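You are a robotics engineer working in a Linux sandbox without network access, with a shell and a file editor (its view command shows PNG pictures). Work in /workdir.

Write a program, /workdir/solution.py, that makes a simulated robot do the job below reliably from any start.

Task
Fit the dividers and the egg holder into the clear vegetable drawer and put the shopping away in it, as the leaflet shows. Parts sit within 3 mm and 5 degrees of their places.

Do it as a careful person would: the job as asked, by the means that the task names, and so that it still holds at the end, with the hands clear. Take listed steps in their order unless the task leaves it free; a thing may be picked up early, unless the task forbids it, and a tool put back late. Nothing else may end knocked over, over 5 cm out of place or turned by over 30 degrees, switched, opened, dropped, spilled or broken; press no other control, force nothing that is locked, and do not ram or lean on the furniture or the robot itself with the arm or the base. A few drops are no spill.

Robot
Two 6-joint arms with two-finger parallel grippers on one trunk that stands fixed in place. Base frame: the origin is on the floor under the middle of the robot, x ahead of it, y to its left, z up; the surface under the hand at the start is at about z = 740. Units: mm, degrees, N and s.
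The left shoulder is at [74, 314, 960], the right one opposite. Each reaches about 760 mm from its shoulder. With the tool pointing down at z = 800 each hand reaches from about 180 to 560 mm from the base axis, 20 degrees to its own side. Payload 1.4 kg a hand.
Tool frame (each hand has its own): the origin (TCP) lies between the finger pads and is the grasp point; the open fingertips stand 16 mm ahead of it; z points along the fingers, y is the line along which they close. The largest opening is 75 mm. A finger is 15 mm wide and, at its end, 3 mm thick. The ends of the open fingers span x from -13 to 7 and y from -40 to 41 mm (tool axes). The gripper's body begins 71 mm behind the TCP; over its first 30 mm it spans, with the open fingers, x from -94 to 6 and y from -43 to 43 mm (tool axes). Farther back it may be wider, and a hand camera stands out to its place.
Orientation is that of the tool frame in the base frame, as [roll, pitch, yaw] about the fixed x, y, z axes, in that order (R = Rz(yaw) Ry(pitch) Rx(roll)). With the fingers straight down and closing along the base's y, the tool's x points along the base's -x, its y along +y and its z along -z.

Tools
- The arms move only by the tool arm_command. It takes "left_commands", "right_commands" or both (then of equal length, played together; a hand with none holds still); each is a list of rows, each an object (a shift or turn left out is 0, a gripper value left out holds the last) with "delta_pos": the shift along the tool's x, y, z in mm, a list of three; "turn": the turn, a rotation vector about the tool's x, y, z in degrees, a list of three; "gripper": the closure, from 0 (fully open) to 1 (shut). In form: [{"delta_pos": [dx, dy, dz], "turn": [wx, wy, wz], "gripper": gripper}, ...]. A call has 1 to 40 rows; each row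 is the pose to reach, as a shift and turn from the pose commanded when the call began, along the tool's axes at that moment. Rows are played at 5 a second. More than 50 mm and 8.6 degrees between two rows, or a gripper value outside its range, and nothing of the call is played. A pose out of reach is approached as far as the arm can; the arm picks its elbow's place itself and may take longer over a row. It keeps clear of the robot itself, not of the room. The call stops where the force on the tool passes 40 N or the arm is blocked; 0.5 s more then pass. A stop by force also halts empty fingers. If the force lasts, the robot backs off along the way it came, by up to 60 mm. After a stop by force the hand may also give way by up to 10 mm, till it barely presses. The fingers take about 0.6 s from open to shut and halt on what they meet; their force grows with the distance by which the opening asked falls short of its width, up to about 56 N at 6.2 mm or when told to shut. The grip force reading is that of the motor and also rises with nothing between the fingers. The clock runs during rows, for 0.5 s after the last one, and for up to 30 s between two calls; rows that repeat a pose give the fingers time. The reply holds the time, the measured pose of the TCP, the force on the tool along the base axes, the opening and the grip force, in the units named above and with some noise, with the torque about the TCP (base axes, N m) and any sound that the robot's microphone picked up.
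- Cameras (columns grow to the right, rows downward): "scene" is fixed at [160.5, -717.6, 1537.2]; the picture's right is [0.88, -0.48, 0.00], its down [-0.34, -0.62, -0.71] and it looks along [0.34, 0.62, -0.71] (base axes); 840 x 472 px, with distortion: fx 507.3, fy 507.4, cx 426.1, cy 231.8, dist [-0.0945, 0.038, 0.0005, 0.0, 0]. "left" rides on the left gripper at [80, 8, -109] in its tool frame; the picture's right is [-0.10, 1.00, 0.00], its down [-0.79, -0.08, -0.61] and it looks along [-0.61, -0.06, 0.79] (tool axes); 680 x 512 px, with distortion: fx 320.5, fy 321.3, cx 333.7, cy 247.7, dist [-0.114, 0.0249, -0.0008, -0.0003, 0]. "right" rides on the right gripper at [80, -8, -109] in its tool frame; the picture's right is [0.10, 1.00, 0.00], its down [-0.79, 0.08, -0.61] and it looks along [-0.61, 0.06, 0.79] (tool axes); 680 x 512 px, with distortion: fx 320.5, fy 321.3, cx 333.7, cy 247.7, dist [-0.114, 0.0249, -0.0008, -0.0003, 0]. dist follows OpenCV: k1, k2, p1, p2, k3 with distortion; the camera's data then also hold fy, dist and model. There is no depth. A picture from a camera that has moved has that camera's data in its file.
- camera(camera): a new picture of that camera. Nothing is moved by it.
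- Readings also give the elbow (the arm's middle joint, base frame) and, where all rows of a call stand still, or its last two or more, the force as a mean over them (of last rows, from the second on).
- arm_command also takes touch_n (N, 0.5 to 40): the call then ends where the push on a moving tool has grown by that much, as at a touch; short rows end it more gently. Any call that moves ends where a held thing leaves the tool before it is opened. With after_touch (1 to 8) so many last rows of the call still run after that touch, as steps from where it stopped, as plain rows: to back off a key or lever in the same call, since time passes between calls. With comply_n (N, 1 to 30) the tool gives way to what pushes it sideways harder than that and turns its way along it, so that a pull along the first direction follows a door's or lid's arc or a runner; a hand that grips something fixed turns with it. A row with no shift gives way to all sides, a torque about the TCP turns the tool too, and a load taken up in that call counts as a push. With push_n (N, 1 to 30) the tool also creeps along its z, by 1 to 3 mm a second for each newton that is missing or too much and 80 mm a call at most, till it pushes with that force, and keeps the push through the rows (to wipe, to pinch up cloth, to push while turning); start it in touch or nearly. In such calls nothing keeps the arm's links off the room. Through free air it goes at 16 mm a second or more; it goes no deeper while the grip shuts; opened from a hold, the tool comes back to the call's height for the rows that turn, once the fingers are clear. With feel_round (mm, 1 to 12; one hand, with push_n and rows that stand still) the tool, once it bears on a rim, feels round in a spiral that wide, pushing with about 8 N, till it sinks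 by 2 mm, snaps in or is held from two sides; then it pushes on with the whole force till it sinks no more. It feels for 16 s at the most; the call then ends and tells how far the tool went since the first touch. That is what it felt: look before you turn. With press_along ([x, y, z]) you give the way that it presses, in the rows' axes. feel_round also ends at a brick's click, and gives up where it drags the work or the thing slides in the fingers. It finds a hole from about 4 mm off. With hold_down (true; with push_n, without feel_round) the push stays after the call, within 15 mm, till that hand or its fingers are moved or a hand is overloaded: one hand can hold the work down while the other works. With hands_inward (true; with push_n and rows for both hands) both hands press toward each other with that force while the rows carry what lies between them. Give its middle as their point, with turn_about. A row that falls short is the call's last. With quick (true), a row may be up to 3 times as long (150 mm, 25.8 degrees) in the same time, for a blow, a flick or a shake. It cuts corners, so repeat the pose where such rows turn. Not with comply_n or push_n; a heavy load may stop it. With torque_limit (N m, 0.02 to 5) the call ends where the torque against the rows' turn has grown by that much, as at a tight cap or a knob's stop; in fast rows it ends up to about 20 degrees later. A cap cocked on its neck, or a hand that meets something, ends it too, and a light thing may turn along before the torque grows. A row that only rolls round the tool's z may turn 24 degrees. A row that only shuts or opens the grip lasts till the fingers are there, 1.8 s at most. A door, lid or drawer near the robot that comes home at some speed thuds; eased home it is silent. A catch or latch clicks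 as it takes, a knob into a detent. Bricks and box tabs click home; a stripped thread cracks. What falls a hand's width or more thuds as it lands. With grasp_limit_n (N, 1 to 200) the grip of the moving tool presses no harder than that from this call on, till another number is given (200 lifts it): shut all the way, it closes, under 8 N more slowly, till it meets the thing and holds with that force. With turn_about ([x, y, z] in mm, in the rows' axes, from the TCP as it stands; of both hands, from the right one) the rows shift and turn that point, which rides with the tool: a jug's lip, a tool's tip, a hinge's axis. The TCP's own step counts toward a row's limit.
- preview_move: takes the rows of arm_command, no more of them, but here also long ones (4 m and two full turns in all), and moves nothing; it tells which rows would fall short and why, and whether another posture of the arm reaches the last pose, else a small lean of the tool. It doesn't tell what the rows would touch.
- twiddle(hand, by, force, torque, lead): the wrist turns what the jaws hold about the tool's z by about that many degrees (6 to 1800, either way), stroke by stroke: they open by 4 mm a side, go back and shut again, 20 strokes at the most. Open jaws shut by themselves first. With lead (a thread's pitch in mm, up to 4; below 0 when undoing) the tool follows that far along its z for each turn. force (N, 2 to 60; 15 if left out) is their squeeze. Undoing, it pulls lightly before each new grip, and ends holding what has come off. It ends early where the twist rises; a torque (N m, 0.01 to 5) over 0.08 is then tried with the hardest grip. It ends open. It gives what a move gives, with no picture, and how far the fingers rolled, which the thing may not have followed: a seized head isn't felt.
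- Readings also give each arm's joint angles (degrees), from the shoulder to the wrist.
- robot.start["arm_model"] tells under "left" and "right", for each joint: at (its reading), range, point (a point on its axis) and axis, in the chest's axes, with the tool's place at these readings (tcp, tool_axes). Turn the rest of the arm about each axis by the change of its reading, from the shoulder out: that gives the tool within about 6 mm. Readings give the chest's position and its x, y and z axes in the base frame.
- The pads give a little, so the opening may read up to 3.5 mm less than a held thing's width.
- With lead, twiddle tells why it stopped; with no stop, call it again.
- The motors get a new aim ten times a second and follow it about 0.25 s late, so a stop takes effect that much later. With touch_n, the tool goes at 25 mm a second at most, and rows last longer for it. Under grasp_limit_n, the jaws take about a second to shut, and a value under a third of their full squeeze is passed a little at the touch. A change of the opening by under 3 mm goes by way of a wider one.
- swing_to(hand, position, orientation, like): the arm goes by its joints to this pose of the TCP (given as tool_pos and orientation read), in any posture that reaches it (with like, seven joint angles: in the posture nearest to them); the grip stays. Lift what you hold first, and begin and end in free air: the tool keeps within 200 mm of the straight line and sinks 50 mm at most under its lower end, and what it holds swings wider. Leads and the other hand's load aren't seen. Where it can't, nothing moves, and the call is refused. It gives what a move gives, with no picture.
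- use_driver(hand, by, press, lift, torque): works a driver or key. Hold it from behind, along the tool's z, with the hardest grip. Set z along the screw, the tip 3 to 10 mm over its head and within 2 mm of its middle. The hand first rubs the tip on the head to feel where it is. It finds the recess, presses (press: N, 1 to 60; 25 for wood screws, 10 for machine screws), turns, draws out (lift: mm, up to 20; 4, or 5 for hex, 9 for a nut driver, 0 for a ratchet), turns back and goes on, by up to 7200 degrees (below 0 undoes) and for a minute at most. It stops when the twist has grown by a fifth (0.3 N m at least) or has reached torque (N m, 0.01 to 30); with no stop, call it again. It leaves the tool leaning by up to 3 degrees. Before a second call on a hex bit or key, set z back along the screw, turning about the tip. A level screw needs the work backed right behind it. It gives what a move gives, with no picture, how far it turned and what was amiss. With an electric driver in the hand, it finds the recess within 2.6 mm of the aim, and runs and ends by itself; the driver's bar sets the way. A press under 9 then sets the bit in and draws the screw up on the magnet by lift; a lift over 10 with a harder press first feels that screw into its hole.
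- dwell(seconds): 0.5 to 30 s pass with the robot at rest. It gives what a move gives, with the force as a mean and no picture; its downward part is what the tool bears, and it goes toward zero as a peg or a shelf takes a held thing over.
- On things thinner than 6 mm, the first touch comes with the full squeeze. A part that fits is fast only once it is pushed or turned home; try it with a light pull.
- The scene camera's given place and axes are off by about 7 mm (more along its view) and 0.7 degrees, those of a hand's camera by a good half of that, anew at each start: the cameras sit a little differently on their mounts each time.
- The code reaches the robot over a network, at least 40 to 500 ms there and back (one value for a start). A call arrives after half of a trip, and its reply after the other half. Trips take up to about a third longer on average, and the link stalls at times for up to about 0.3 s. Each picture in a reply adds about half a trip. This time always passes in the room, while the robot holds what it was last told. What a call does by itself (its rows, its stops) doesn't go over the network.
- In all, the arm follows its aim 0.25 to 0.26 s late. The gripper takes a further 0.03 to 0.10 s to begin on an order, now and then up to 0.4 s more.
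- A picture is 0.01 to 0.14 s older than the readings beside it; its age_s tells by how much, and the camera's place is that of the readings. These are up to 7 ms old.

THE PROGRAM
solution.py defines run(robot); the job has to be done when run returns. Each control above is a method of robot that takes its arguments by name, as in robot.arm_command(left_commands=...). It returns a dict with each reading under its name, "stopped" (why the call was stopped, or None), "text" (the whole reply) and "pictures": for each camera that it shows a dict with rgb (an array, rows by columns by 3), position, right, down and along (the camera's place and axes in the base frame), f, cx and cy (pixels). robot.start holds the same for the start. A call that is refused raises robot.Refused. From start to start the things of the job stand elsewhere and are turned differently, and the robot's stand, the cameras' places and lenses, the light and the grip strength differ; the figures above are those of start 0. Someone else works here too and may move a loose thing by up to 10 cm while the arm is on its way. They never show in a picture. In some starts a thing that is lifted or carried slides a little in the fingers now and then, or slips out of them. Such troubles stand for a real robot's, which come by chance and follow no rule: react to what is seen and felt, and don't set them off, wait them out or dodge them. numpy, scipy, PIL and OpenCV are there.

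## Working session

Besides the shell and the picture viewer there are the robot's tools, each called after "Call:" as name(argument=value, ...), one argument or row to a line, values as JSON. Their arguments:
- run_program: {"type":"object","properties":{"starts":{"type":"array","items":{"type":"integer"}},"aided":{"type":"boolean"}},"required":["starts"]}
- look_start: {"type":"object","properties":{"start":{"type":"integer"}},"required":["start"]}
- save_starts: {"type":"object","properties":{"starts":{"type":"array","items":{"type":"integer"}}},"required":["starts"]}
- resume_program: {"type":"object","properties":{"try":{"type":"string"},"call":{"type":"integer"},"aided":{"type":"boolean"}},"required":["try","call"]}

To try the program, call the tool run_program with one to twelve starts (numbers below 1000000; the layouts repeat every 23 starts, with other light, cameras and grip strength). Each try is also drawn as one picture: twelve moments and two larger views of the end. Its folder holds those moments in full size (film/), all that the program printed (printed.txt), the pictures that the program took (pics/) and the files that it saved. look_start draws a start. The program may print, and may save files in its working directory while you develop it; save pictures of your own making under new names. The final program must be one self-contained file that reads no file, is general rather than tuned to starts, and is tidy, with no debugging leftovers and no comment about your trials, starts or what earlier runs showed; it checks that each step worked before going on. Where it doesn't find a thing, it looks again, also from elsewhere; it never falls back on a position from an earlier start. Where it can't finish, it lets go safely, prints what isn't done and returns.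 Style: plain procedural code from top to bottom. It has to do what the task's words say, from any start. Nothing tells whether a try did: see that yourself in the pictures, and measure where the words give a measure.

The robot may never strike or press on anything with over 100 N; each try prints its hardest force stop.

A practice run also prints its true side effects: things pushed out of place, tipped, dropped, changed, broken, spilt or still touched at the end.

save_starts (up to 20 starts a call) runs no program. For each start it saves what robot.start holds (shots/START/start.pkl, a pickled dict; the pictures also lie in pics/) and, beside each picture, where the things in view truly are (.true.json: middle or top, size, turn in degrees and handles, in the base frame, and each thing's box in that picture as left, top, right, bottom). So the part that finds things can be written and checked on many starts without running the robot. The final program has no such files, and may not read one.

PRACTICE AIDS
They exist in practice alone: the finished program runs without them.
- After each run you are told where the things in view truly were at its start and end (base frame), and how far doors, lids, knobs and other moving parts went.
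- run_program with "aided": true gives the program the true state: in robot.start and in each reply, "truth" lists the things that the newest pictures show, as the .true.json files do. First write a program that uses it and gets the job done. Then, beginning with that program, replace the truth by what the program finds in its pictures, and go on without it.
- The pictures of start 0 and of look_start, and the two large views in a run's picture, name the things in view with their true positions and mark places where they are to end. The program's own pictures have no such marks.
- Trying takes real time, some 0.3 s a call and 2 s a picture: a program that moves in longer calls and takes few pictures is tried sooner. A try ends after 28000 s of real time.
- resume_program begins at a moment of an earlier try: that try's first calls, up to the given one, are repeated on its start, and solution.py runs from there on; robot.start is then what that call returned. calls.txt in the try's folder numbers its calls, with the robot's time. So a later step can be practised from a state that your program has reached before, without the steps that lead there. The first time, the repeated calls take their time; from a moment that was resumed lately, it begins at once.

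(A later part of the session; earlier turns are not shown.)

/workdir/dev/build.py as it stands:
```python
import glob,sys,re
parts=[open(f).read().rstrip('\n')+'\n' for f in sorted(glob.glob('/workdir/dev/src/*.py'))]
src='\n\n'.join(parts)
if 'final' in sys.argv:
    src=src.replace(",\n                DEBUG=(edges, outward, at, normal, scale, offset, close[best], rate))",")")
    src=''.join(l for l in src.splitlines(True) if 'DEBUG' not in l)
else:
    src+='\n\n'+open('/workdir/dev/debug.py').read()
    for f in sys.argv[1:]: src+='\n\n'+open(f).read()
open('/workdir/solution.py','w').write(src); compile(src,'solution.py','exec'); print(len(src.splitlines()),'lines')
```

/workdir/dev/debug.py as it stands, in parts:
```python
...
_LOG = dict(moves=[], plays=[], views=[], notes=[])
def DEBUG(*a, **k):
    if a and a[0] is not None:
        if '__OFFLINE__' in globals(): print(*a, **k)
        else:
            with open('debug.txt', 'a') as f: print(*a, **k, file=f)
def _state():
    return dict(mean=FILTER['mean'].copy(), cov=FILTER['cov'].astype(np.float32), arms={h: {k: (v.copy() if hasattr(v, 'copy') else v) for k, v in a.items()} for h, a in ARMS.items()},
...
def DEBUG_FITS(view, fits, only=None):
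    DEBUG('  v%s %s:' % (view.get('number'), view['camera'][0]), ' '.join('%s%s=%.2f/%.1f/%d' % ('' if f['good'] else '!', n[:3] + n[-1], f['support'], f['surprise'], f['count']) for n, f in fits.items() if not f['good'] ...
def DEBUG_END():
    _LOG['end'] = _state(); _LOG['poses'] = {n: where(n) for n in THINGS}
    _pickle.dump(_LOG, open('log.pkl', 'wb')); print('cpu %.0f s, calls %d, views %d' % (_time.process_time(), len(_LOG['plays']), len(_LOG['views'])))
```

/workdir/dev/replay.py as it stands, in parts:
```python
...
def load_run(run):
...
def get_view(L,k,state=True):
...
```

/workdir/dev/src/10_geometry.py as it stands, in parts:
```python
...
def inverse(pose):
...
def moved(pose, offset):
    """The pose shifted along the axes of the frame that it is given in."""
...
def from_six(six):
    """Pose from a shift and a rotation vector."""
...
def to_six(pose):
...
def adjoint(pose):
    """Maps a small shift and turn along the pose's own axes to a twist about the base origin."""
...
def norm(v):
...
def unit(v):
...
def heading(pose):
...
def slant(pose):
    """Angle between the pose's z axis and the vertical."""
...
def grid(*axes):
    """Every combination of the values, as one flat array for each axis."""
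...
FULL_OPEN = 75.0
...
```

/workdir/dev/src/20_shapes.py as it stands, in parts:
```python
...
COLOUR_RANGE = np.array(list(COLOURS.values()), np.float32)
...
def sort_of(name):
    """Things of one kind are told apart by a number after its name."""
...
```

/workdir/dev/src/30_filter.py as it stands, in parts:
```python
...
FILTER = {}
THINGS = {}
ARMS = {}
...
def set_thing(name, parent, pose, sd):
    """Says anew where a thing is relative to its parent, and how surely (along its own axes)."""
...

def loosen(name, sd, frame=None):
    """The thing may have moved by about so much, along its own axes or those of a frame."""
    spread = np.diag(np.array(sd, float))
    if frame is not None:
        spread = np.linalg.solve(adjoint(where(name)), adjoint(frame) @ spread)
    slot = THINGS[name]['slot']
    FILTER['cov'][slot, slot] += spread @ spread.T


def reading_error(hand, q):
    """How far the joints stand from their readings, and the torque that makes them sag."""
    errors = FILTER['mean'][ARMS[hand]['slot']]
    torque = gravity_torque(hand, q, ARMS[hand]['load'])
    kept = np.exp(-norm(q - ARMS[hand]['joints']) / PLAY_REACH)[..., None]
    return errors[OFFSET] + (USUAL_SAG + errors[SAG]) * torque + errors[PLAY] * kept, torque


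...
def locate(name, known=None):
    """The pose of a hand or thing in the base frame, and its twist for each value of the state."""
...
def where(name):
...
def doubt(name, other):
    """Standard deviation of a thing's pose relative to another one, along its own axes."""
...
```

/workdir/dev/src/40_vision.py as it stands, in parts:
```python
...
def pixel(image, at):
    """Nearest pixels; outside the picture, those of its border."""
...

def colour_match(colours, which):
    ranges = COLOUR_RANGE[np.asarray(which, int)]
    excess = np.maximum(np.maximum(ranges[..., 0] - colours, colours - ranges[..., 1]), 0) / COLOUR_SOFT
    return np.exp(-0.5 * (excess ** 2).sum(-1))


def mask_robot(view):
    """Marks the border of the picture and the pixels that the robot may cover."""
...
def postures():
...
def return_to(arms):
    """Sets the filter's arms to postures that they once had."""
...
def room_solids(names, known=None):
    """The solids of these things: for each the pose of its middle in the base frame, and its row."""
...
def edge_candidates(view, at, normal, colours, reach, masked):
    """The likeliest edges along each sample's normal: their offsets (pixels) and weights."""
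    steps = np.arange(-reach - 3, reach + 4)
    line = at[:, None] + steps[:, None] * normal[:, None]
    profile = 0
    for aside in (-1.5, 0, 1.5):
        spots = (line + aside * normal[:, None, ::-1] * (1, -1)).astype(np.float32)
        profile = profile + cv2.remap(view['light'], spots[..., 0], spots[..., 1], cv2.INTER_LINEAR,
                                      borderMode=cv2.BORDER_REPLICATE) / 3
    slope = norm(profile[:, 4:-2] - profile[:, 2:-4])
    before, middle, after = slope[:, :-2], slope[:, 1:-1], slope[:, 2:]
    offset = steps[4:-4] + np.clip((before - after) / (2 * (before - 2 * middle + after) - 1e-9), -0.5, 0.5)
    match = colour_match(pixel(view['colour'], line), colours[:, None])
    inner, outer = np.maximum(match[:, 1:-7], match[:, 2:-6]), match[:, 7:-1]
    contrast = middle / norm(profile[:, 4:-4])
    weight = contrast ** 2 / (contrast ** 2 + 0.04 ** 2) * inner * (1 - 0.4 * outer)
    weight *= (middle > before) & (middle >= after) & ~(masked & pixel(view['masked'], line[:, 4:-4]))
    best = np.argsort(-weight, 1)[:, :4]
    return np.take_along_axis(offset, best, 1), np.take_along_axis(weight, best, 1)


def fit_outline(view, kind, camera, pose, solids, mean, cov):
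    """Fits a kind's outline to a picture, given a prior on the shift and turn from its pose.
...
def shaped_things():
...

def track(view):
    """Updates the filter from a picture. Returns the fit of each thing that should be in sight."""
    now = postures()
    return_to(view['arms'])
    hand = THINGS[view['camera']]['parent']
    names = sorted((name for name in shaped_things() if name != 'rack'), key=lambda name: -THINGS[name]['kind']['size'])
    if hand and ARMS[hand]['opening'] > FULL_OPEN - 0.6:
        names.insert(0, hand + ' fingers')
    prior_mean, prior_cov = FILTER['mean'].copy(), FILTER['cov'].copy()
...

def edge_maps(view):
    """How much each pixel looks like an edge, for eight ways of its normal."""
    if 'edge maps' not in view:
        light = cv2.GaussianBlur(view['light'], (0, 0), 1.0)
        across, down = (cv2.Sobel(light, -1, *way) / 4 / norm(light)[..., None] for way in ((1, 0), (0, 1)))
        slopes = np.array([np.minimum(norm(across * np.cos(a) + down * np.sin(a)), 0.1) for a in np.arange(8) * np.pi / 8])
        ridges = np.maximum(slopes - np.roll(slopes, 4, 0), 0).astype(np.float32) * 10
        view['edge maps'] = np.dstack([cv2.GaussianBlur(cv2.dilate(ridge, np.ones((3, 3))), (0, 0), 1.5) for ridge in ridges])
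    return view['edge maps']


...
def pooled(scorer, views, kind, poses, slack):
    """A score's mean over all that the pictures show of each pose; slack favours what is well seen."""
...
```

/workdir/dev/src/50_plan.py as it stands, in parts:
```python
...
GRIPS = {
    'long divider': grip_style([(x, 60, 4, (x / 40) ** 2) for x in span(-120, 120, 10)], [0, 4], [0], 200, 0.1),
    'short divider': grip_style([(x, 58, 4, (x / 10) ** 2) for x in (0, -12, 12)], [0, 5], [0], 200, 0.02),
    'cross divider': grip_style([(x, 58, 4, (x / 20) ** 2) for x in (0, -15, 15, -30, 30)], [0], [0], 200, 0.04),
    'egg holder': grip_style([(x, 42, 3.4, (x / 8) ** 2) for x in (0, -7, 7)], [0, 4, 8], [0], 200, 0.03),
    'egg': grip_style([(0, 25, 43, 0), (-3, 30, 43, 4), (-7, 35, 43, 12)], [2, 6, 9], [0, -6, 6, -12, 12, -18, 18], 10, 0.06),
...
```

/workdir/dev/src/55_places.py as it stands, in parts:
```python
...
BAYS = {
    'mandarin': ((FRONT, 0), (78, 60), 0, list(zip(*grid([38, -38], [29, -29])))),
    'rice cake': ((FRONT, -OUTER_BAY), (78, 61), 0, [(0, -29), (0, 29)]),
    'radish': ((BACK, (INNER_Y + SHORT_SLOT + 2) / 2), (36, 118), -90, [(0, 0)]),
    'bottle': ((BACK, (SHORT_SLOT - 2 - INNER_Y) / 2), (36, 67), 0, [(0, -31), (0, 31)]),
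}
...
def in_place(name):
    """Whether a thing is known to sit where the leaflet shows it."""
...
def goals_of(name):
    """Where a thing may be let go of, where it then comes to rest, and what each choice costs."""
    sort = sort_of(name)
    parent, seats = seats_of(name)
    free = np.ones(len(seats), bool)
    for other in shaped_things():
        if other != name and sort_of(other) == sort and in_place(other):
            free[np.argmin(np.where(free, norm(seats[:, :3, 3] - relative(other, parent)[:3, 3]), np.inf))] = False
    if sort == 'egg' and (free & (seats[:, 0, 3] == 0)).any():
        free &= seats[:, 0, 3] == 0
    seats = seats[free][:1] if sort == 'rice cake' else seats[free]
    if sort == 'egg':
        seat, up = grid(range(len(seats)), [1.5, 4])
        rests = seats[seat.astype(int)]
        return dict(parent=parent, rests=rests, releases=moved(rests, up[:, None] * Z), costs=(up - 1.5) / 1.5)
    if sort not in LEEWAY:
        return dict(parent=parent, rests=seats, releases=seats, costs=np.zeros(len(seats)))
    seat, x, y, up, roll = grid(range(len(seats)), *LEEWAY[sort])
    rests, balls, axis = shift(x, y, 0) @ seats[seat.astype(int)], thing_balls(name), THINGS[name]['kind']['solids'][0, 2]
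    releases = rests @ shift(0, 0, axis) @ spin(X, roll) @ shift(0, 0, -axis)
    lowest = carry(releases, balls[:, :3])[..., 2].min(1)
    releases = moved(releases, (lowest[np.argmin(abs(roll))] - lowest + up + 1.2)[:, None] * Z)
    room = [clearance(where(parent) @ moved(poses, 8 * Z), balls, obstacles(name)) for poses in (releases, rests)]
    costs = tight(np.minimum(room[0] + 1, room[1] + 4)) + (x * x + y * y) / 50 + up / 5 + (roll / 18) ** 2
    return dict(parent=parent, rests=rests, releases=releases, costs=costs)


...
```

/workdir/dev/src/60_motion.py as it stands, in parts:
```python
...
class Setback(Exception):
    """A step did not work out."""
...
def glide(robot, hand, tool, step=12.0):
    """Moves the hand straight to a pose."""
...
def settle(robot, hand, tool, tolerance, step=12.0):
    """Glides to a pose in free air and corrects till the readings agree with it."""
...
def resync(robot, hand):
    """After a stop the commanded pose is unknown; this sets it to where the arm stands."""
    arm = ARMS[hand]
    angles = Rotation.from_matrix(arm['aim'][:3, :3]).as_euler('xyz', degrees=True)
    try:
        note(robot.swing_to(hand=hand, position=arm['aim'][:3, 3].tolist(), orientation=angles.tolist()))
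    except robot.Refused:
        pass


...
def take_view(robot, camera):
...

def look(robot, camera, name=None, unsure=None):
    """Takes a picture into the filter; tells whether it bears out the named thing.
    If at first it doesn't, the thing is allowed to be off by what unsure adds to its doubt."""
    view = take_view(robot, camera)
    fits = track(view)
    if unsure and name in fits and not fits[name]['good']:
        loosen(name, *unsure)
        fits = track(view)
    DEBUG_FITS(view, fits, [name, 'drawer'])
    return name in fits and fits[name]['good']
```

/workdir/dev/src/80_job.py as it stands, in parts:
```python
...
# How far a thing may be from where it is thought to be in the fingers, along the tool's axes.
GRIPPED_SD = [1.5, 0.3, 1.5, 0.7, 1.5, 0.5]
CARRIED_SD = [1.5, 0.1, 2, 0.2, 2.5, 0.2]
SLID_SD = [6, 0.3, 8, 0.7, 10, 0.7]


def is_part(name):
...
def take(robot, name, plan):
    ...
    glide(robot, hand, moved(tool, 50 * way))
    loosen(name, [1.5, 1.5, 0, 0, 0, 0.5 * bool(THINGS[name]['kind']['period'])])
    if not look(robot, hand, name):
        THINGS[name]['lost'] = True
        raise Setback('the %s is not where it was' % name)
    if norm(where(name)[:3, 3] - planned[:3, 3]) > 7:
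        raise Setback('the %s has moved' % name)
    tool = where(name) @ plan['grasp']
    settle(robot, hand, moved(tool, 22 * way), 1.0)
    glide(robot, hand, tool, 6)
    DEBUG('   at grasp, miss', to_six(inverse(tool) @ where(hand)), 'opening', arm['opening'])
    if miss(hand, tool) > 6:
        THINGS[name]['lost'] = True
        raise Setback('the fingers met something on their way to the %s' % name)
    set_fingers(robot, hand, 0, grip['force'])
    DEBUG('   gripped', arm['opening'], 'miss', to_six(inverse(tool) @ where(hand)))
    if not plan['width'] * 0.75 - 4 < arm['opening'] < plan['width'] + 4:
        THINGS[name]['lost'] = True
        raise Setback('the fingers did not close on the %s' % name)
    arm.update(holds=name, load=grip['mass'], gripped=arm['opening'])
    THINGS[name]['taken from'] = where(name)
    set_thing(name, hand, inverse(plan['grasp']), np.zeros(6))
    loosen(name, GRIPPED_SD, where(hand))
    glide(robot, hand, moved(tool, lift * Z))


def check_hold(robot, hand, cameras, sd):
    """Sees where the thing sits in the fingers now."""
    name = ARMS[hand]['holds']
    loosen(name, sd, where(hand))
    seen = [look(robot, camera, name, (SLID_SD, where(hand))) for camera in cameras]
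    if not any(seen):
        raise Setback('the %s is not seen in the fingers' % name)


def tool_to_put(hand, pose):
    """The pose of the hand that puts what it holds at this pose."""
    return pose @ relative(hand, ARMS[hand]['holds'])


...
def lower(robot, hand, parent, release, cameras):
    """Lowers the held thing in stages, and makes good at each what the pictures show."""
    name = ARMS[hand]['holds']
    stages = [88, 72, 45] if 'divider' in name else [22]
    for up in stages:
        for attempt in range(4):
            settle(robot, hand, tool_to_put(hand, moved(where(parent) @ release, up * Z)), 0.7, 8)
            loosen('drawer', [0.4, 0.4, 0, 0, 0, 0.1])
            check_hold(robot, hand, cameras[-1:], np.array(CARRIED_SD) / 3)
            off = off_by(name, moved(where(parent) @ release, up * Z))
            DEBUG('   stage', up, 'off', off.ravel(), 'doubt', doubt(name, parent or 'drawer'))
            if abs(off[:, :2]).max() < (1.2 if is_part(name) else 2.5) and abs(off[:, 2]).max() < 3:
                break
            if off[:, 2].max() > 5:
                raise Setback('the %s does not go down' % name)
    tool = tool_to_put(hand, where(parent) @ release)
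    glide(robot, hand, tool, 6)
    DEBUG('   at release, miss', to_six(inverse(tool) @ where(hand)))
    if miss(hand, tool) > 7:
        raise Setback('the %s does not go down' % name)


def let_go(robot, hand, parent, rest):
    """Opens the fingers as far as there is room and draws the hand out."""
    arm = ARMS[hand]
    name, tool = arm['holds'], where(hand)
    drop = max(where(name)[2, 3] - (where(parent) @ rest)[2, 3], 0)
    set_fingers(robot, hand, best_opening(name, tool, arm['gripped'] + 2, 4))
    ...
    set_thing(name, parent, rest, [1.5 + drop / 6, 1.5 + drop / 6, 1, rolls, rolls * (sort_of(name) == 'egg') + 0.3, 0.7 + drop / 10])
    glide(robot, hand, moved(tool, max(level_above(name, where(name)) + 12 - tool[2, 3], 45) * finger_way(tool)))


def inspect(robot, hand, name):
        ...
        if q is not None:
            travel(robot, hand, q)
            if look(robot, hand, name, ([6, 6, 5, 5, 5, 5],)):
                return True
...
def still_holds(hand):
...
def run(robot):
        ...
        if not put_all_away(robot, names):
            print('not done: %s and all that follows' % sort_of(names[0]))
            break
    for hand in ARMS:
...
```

```bash
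cd /workdir && cat > dev/sub.py <<'EOF'
def sub(f,a,b):
    p='/workdir/dev/src/'+f; s=open(p).read(); assert s.count(a)==1,(f,s.count(a),a); open(p,'w').write(s.replace(a,b))
def between_defs(f,a,b,new):
    p='/workdir/dev/src/'+f; s=open(p).read(); i=s.index(a); j=s.index(b,i+1) if b else len(s); open(p,'w').write(s[:i]+new+s[j:])
EOF
python3 - <<'EOF'
exec(open('/workdir/dev/sub.py').read())
sub('40_vision.py','''def colour_match(colours, which):
    ranges = COLOUR_RANGE[np.asarray(which, int)]
''','''def colour_match(colours, which, shade=0.0):
    """How well colours fit their ranges, from 0 to 1; shade allows them to be that much darker."""
    ranges = COLOUR_RANGE[np.asarray(which, int)] - np.float32([[shade, 0], [0, 0], [0, 0]])
''')
sub('40_vision.py','''    match = colour_match(pixel(view['colour'], line), colours[:, None])
    inner, outer = np.maximum(match[:, 1:-7], match[:, 2:-6]), match[:, 7:-1]
    contrast = middle / norm(profile[:, 4:-4])
    weight = contrast ** 2 / (contrast ** 2 + 0.04 ** 2) * inner * (1 - 0.4 * outer)
''','''    lit, shaded = (colour_match(pixel(view['colour'], line), colours[:, None], shade) for shade in (0, 1.1))
    match = 0.15 * lit + 0.85 * shaded
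    inner, outer = np.maximum(match[:, 1:-7], match[:, 2:-6]), match[:, 7:-1]
    contrast = middle / norm(profile[:, 4:-4])
    weight = contrast ** 2 / (contrast ** 2 + 0.04 ** 2) * inner * (1 - 0.25 * outer)
''')
between_defs('40_vision.py','def track(view):','def edge_maps(','''def solids_around(name, known=None):
    return room_solids([other for other in shaped_things() if other != name and 'fingers' not in name], known)


def fit_all(view):
    """Updates the filter with the outline of each thing that should be in sight; returns their fits."""
    hand = THINGS[view['camera']]['parent']
    names = sorted((name for name in shaped_things() if name != 'rack'), key=lambda name: -THINGS[name]['kind']['size'])
    if hand and ARMS[hand]['opening'] > FULL_OPEN - 0.6:
        names.insert(0, hand + ' fingers')
    prior_mean, prior_cov = FILTER['mean'].copy(), FILTER['cov'].copy()
    for _ in range(3):
        mask_robot(view)
        known, fits = {}, {}
        camera, camera_twist = locate(view['camera'], known)
        mean, cov = prior_mean.copy(), prior_cov.copy()
        for name in names:
            pose, twist = locate(name, known)
            kind = THINGS[name]['kind']
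            relative = np.linalg.solve(adjoint(pose), twist - camera_twist)
            expected, shared = relative @ (mean - FILTER['mean']), cov @ relative.T
            fit = fit_outline(view, kind, camera, pose, solids_around(name, known), expected, relative @ shared)
            if fit is None:
                continue
            fits[name] = fit
            fit['good'] = fit['support'] > 0.45 and fit['surprise'] < 5
            if fit['good']:
                floor = np.diag(np.square([0.25] * 3 + [np.degrees(0.25 / kind['size'])] * 3))
                soften = inverse(np.eye(6) + fit['information'] @ floor)
                information, pull = soften @ fit['information'], soften @ fit['pull']
                gain = shared @ inverse(np.eye(6) + information @ relative @ shared)
                mean = mean + gain @ (pull - information @ expected)
                cov = cov - gain @ information @ shared.T
        FILTER.update(mean=mean, cov=(cov + cov.T) / 2)
        view['pose'] = where(view['camera'])
        if norm(to_six(inverse(camera) @ view['pose']) * (1, 1, 1, 4, 4, 4)) < 4:
            break
    return fits


def stray_of(name):
    """How far a thing may have slid in the fingers or been nudged, and along which axes."""
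    parent = THINGS[name]['parent']
    if parent in ARMS:
        return [5, 0.3, 6, 1, 10, 1], where(parent)
    if 'divider' in name:
        return [2, 2, 3, 1, 1, 1], where(name)
    lean = 4 * (sort_of(name) in ('egg', 'mandarin'))
    return [5, 5, 1.5 * (parent is not None), lean, lean, 200 / THINGS[name]['kind']['size']], where(name)


def has_strayed(view, name, fit):
    """Whether the picture shows a thing clearly better a little aside of where it is thought to be."""
    if fit['count'] < 20 or 'fingers' in name or (fit['good'] and fit['support'] > 0.7):
        return False
    spread = spread_of(name, *stray_of(name))
    wider = fit_outline(view, THINGS[name]['kind'], view['pose'], where(name), solids_around(name), np.zeros(6),
                        spread @ spread.T + np.diag(doubt(name, view['camera']) ** 2))
    return bool(wider) and wider['support'] > max(0.55, fit['support'] + (0.12 if fit['surprise'] < 5 else -0.03))


def track(view):
    """Takes a picture into the filter. Returns the fit of each thing that should be in sight."""
    now = postures()
    return_to(view['arms'])
    before = dict(mean=FILTER['mean'].copy(), cov=FILTER['cov'].copy())
    fits = fit_all(view)
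    strays = [name for name, fit in fits.items() if has_strayed(view, name, fit)]
    if strays:
        DEBUG('  strays', {name: round(fits[name]['support'], 2) for name in strays})
        FILTER.update(before)
        for name in strays:
            loosen(name, *stray_of(name))
        fits = fit_all(view)
    return_to(now)
    return fits


''')
between_defs('30_filter.py','def loosen(','def reading_error(','''def spread_of(name, sd, frame=None):
    """Shifts and turns along a thing's own axes that equal the given ones along those of a frame."""
    spread = np.diag(np.array(sd, float))
    return spread if frame is None else np.linalg.solve(adjoint(where(name)), adjoint(frame) @ spread)


def loosen(name, sd, frame=None):
    """The thing may have moved by about so much, along its own axes or those of a frame."""
    slot, spread = THINGS[name]['slot'], spread_of(name, sd, frame)
    FILTER['cov'][slot, slot] += spread @ spread.T


''')
between_defs('60_motion.py','def look(',None,'''def look(robot, camera, name=None):
    """Takes a new picture into the filter; tells whether it bears out the named thing."""
    view = take_view(robot, camera)
    fits = track(view)
    DEBUG_FITS(view, fits, [name, 'drawer'])
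    return name in fits and fits[name]['good']
''')
EOF
python3 dev/replay.py 014 63,68,72,74,79,84 2 nomask
```

```text
  v63 l: leat=0.77/0.2/28 drar=0.79/1.0/169 lonr=0.81/0.2/24 carn=0.89/0.5/24 eggr=0.69/1.1/66 cro2=0.75/1.2/16 egg1=0.82/0.6/20 bot1=0.70/0.9/11
  strays {'egg 2': np.float64(0.61)}
  v68 l: leat=0.73/0.8/28 drar=0.68/1.0/121 lonr=0.83/0.5/39 eggr=0.56/2.7/211 cro1=0.84/0.0/17 !cro2=0.41/0.2/23 shor=0.62/0.7/9 egg1=0.92/0.8/33 egg2=0.75/1.3/33 bot1=0.74/0.9/17
  strays {'egg holder': np.float64(0.31), 'egg 1': np.float64(0.19)}
  v72 l: leat=0.79/0.1/16 drar=0.75/1.1/106 lonr=0.96/0.5/36 eggr=0.67/0.9/230 cro1=0.90/0.8/55 cro2=0.94/0.1/27 egg1=0.95/0.2/31 egg2=0.92/1.2/30
  strays {'egg holder': np.float64(0.14), 'egg 1': np.float64(0.29)}
  v74 l: leat=0.83/0.3/21 drar=0.76/2.6/278 lonr=0.92/1.2/58 carn=0.83/4.2/197 eggr=0.67/0.9/79 cro1=0.87/1.2/66 cro2=0.89/0.6/31 man2=0.90/0.2/19 egg1=0.87/0.5/28 egg3=0.90/0.8/30 egg5=0.56/0.8/33 bot1=0.74/0.1/29
  strays {'egg holder': np.float64(0.34), 'egg 1': np.float64(0.14)}
  v79 l: leat=0.84/0.5/22 drar=0.81/2.0/103 lonr=0.89/0.7/95 carn=0.75/2.0/113 eggr=0.71/0.8/125 cro1=0.89/0.3/68 cro2=0.86/0.6/56 shor=0.76/0.6/15 man2=0.80/0.5/10 egg1=0.90/0.5/27 !egg2=0.29/0.5/26 egg4=0.73/1.9/33 egg5=0.49/1.2/37 bot1=0.74/0.3/29
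  v84 l: leat=0.74/0.5/30 drar=0.78/0.6/74 carn=0.83/4.2/332 egg5=0.52/1.5/35 egg6=0.56/2.6/46
```

View /workdir/view/a.png

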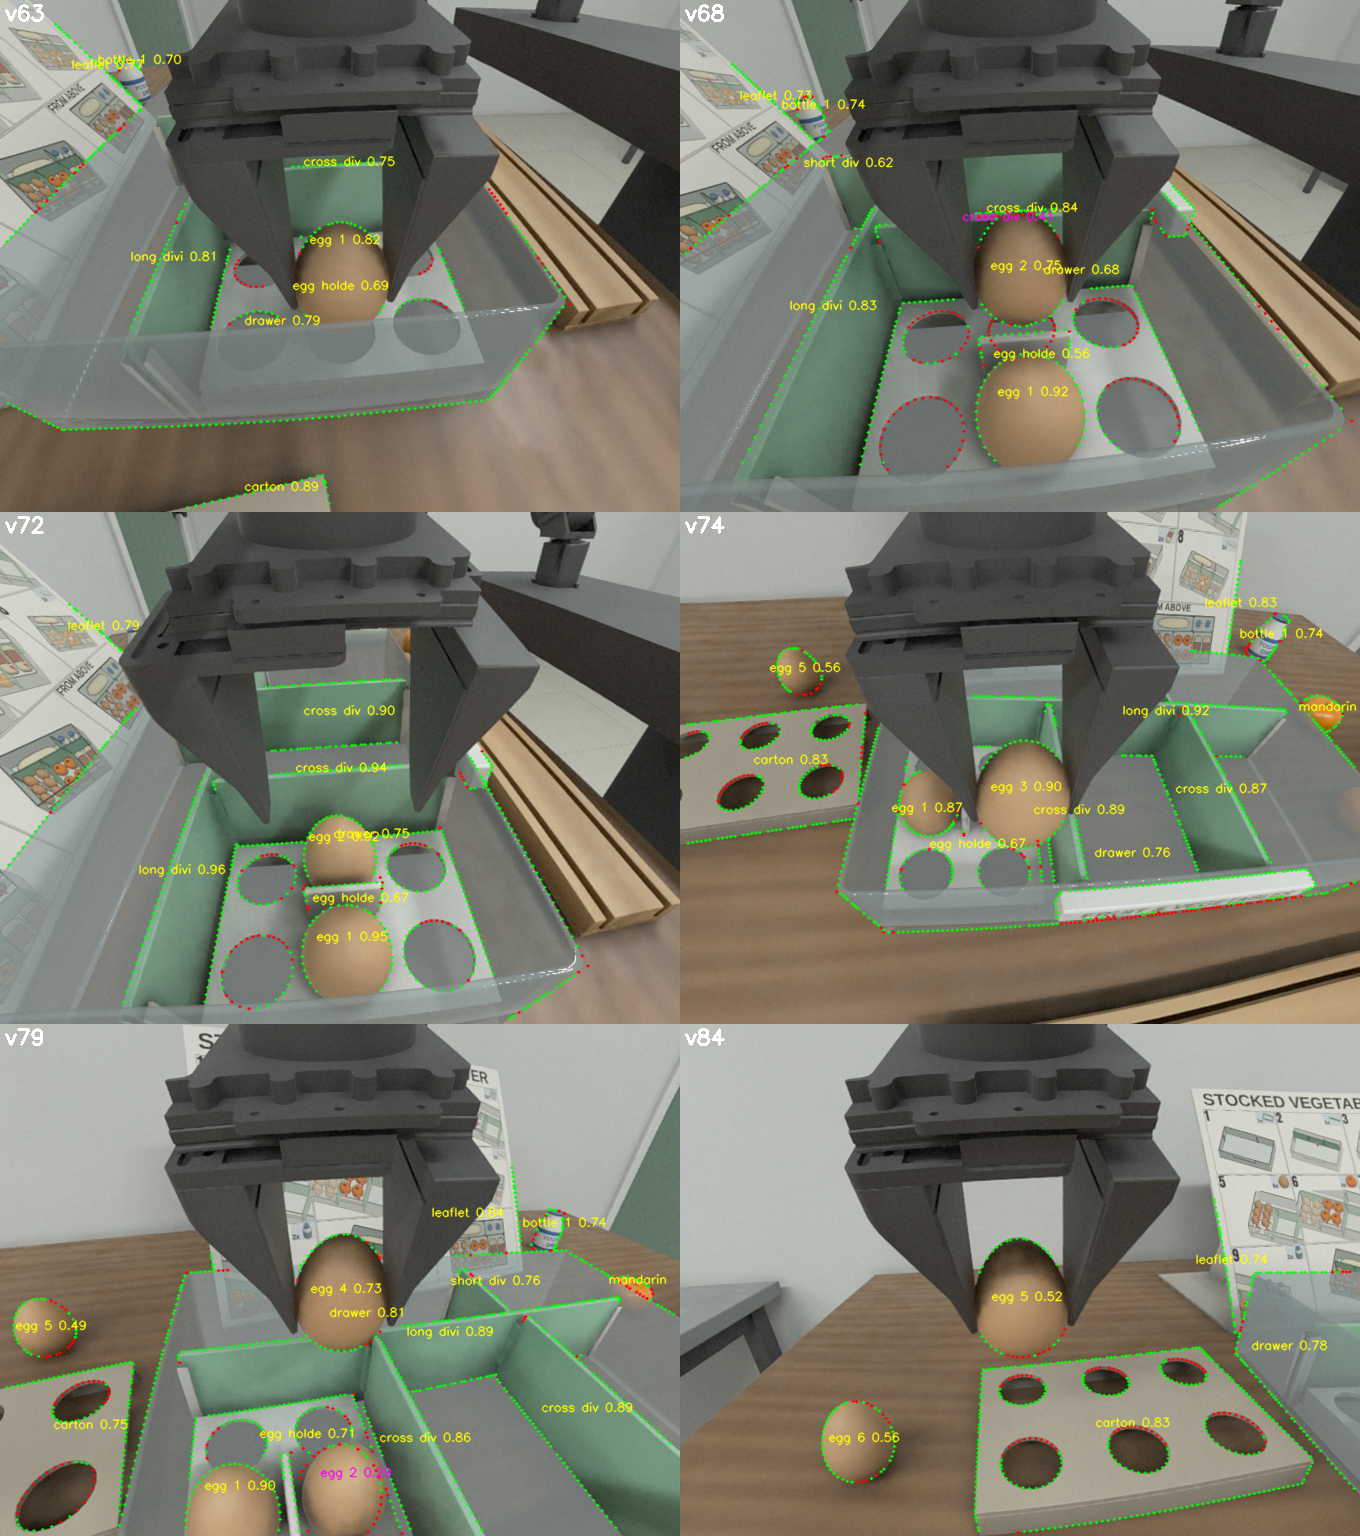

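```bash
cd /workdir && cat > dev/t12.py <<'EOF'
exec(open('/workdir/dev/replay.py').read())
L=load_run(sys.argv[1]); rng=np.random.default_rng(0); res={}
for k in range(17,len(L['views']),2):
    view=get_view(L,k); fits=track(view)
    for n,f in fits.items():
        if THINGS[n]['parent'] is None and f['count']>=20 and n!='drawer' and sort_of(n)!='leaflet':
            kind=THINGS[n]['kind']; r=res.setdefault(sort_of(n),([],[]))
            cs=lambda T: pooled(colour_score,[view],kind,T[None],0.01)[0]
            r[0].append((f['support'],cs(where(n))))
            for _ in range(6):
                T=moved(where(n),np.r_[unit(rng.normal(size=2))*rng.uniform(25,120),0])
                g=fit_outline(view,kind,view['pose'],T,solids_around(n),np.zeros(6),np.diag(np.square([5,5,.3,.3,.3,3])))
                if g and g['count']>=20: r[1].append((g['support'],cs(T)))
for n,(a,b) in res.items():
    a=np.array(a);b=np.array(b); print(n,len(a),'present',np.percentile(a[:,0],[0,10,50]),np.percentile(a[:,1],[0,10,50]),'absent',len(b),np.percentile(b[:,0],[50,90,97,100]),np.percentile(b[:,1],[50,90,97,100]))
EOF
python3 dev/t12.py 014 & python3 dev/t2.py 1,8,17 | cut -c1-420 | grep -v '^[lr] ' ; wait
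```

```text
  strays {'mandarin 4': np.float64(0.68)}
  strays {'mandarin 4': np.float64(0.67)}
  strays {'egg holder': np.float64(0.28)}
  strays {'egg holder': np.float64(0.23)}
  strays {'egg holder': np.float64(0.34), 'egg 1': np.float64(0.14)}
  strays {'egg holder': np.float64(0.36), 'egg 1': np.float64(0.19), 'egg 4': np.float64(0.59)}
rice cake 27 present [0.62 0.63 0.67] [0. 0. 0.] absent 126 [0.21 0.38 0.45 0.7 ] [0.   0.22 0.42 0.64]
mandarin 13 present [0.7  0.72 0.82] [0. 0. 0.] absent 32 [0.1  0.24 0.25 0.26] [0.   0.   0.61 0.71]
bottle 8 present [0.73 0.74 0.78] [0. 0. 0.] absent 22 [0.1  0.39 0.47 0.57] [0.   0.01 0.33 0.33]
carton 22 present [0.68 0.75 0.82] [0.   0.   0.77] absent 106 [0.17 0.39 0.5  0.71] [0.39 0.83 0.97 1.  ]
radish 3 present [0.47 0.48 0.51] [0.  0.2 1. ] absent 9 [0.16 0.25 0.3  0.32] [0.18 0.68 0.77 0.8 ]
egg holder 2 present [0.87 0.87 0.88] [0.99 0.99 0.99] absent 12 [0.09 0.22 0.34 0.39] [0.25 0.62 0.75 0.81]
egg 32 present [0.37 0.49 0.66] [0.   0.67 1.  ] absent 112 [0.18 0.29 0.38 0.45] [0.21 0.61 0.78 0.97]
drawer 0.79(466,-28,0) 0.70(484,-40,0) 0.46(466,-76,2) 0.42(466,-52,2) 0.37(448,-40,2)
{'drawer': np.float64(0.88)}
{'drawer': np.float64(0.82)}
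 2.1490132808685303
leaflet 0.87(698,-83,-2) 0.54(718,-89,4) 0.47(698,-113,-2) 0.49(708,-65,-4) 0.25(738,-89,10)
rack 0.85(286,-36,87) 0.62(282,-60,87) 0.59(286,-12,87) 0.62(290,52,87) 0.59(282,-84,87)
egg holder 0.88(355,305,80) 0.30(335,325,0) 0.27(380,325,176) 0.30(330,290,168) 0.28(375,280,176)
carton 0.77(500,285,88) 0.52(470,320,0) 0.44(500,350,88) 0.39(500,225,88) 0.38(500,305,88)
radish 0.46(240,355,-87) 0.33(240,375,-87) 0.22(690,5,80) 0.30(240,335,-96) 0.19(685,-15,88)
rice cake 1 0.64(355,-330,0) 0.32(375,-330,176) 0.17(355,-350,8) 0.13(755,-735,136) 0.10(365,-310,128) 0.11(735,-735,136)
bottle 1 0.82(545,-345,0) 0.84(505,-430,0) 0.03(515,-265,0) 0.05(515,-305,0) 0.06(465,-425,0) 0.12(500,-355,0)
mandarin 1 0.82(635,-540,0) 0.83(500,-560,0) 0.80(380,-470,0) 0.73(630,-300,0) 0.14(515,-575,0) 0.13(655,-540,0) 0.27(620,-525,0) 0.14(610,-545,0)
egg 1 0.59(655,320,0) 0.58(660,255,0) 0.60(570,440,0) 0.71(464,223,87) 0.56(490,445,0) 0.67(645,-30,0) 0.22(640,250,0) 0.27(635,320,0) 0.21(655,235,0) 0.17(675,320,0)
23.184810876846313
drawe [-1.5  1.4 -0.2] long  [-0.5  0.4 -0.1] cross [-0.9 -0.5 -0.9] cross [-0.1  0.1  0.1] short [-1.   0.2  0.1] egg h [-0.5  0.4  0.5] egg 1 [-0.5 -0.2  0.4] egg 2 [-0.1  0.4  0.2] egg 3 [-0.5  0.5  0.3] egg 4 [-0.   0.3  0. ] egg 5 [-0.1  0.3  0.1] egg 6 [-0.2  0.5  0.2] manda [-0.5  1.1  0.7] manda [-0.4  0.6  0.5] manda [0.1 0.6 0.1] manda [0.  0.6 0.5] stand [-5.56  2.75  2.6   0.08 -0.37 -0.1 ] [array([-0.77,
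drawer 0.85(532,44,2) 0.49(532,20,2) 0.51(532,-4,5) 0.56(532,68,0) 0.43(550,32,-5)
{'drawer': np.float64(0.89)}
{'drawer': np.float64(0.9)}
  strays {'drawer': np.float64(0.65)}
 1.716526985168457
leaflet 0.89(740,-14,2) 0.63(735,21,4) 0.56(750,-32,6) 0.61(750,3,-2) 0.55(740,45,2)
rack 0.87(358,60,90) 0.65(358,36,90) 0.60(358,92,90) 0.61(358,148,88) 0.58(354,116,90)
egg holder 0.20(695,40,96) 0.21(695,0,96) 0.20(695,-20,96) 0.21(695,60,96) 0.18(695,20,88)
carton 0.72(580,380,88) 0.41(550,415,0) 0.21(385,-680,0) 0.16(420,-705,88) 0.18(355,-685,0)
radish 0.63(315,405,-87) 0.33(310,425,-87) 0.27(725,75,88) 0.27(725,55,88) 0.25(305,-635,-176)
rice cake 1 0.74(350,-240,16) 0.71(485,-440,64) 0.25(360,-260,40) 0.27(470,-425,40) 0.27(350,-220,0) 0.24(470,-455,56)
bottle 1 0.82(585,-230,0) 0.78(325,-370,0) 0.11(580,-210,0) 0.12(330,-350,0)
mandarin 1 0.84(645,-355,0) 0.83(770,-285,0) 0.73(655,-255,0) 0.73(475,-220,0) 0.12(790,-275,0) 0.17(665,-350,0) 0.20(750,-285,0) 0.16(660,-370,0)
egg 1 0.57(710,305,0) 0.53(715,490,0) 0.71(611,308,88) 0.56(610,555,0) 0.57(475,550,0) 0.65(460,305,0) 0.29(695,485,0) 0.25(690,310,0) 0.23(705,325,0) 0.15(735,495,0)
20.867860078811646
drawe [ 2.   4.8 -0.2] long  [-0.2 -1.  -0.2] cross [-0.8 -1.5 -0.3] cross [ 0.3 -1.3 -0.2] short [-0.  -1.3 -0.1] Traceback (most recent call last):
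  File "/workdir/dev/t2.py", line 33, in <module>
    V,F=survey_offline(int(st))
        ~~~~~~~~~~~~~~^^^^^^^^^
  File "/workdir/dev/t2.py", line 26, in survey_offline
    k=n.rstrip(' 123456'); c=[m for m in THINGS if m.rstrip(' 123456')==k]; m=min(c,key=lambda m:norm(where(m)[:3,3]-T[:3,3]))
                                                                              ~~~^^^^^^^^^^^^^^^^^^^^^^^^^^^^^^^^^^^^^^^^^^^^^
ValueError: min() iterable argument is empty
```

```bash
cd /workdir && python3 - <<'EOF'
exec(open('/workdir/dev/sub.py').read())
sub('40_vision.py',"fit['support'] > 0.45 and","fit['support'] > 0.42 and")
sub('55_places.py',"grid(range(len(seats)), [1.5, 4])","grid(range(len(seats)), [4, 7])")
sub('55_places.py',"costs=(up - 1.5) / 1.5)","costs=(up - 4) / 1.5)")
sub('80_job.py',"SLID_SD = [6, 0.3, 8, 0.7, 10, 0.7]\n","")
sub('80_job.py',"GRIPPED_SD = [1.5, 0.3, 1.5, 0.7, 1.5, 0.5]","GRIPPED_SD = [1, 0.3, 1, 0.7, 1.5, 0.5]")
sub('80_job.py',"CARRIED_SD = [1.5, 0.1, 2, 0.2, 2.5, 0.2]","CARRIED_SD = [1, 0.1, 1.5, 0.2, 2.5, 0.2]")
sub('80_job.py',"settle(robot, hand, moved(tool, 22 * way), 1.0)","settle(robot, hand, moved(tool, 22 * way), 2.2)")
sub('80_job.py',"""    set_thing(name, hand, inverse(plan['grasp']), np.zeros(6))
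""","""    in_plane = from_six(to_six(inverse(tool) @ where(hand)) * (1, 0, 1, 0, 1, 0))
    set_thing(name, hand, inverse(plan['grasp'] @ in_plane), np.zeros(6))
""")
sub('80_job.py',"arm.update(holds=name, load=grip['mass'], gripped=arm['opening'])","arm.update(holds=name, load=grip['mass'], gripped=arm['opening'])")
between_defs('80_job.py','def check_hold(','def tool_to_put(','''def check_hold(robot, hand, cameras, sd):
    """Feels that the thing is still in the fingers and sees where it sits there now."""
    name = ARMS[hand]['holds']
    if not still_holds(hand):
        raise Setback('the %s has left the fingers' % name)
    loosen(name, sd, where(hand))
    for camera in cameras:
        look(robot, camera, name)


''')
sub('80_job.py',"""            settle(robot, hand, tool_to_put(hand, moved(where(parent) @ release, up * Z)), 0.7, 8)
            loosen('drawer', [0.4, 0.4, 0, 0, 0, 0.1])""","""            settle(robot, hand, tool_to_put(hand, moved(where(parent) @ release, up * Z)), 3, 8)
            loosen('drawer', [0.3, 0.3, 0, 0, 0, 0.08])""")
sub('80_job.py',"(1.2 if is_part(name) else 2.5)","(2.5 if sort_of(name) in BAYS else 1.4)")
sub('80_job.py',"""    glide(robot, hand, moved(tool, max(level_above""","""    if parent == 'egg holder':
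        loosen(parent, [1, 1, 0, 0, 0, 0.5])
    glide(robot, hand, moved(tool, max(level_above""")
sub('80_job.py',"if look(robot, hand, name, ([6, 6, 5, 5, 5, 5],)):","if look(robot, hand, name):")
sub('80_job.py',"""            print('not done: %s and all that follows' % sort_of(names[0]))
            break""","""            print('not done: %s' % sort_of(names[0]))
            if is_part(names[0]):
                break""")
sub('80_job.py',"    DEBUG_END()\n","")
sub('60_motion.py',"orientation=angles.tolist()))","orientation=angles.tolist(),\n                            like=np.insert(arm['joints'], 2, 0).tolist()))")
s=open('dev/debug.py').read()
s+='''
_run = run
def run(robot):
    try:
        _run(robot)
    except Exception:
        import traceback; print(traceback.format_exc()[-900:]); DEBUG(traceback.format_exc())
    DEBUG_END()
'''
s=s.replace("_LOG['end'] = _state();","DEBUG('END', {n: in_place(n) for n in THINGS if sort_of(n) in GRIPS and not in_place(n)}, {n: np.round(np.r_[relative(n, 'drawer')[:3, 3], heading(relative(n, 'drawer')), slant(where(n))], 1).tolist() for n in THINGS if sort_of(n) in GRIPS})\n    _LOG['end'] = _state();")
s=s.replace("        else:\n            with open('debug.txt', 'a') as f: print(*a, **k, file=f)","        else:\n            with open('debug.txt', 'a') as f: print(*a, **k, file=f)")
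open('dev/debug.py','w').write(s)
EOF
python3 dev/build.py
```

```text
1913 lines
```

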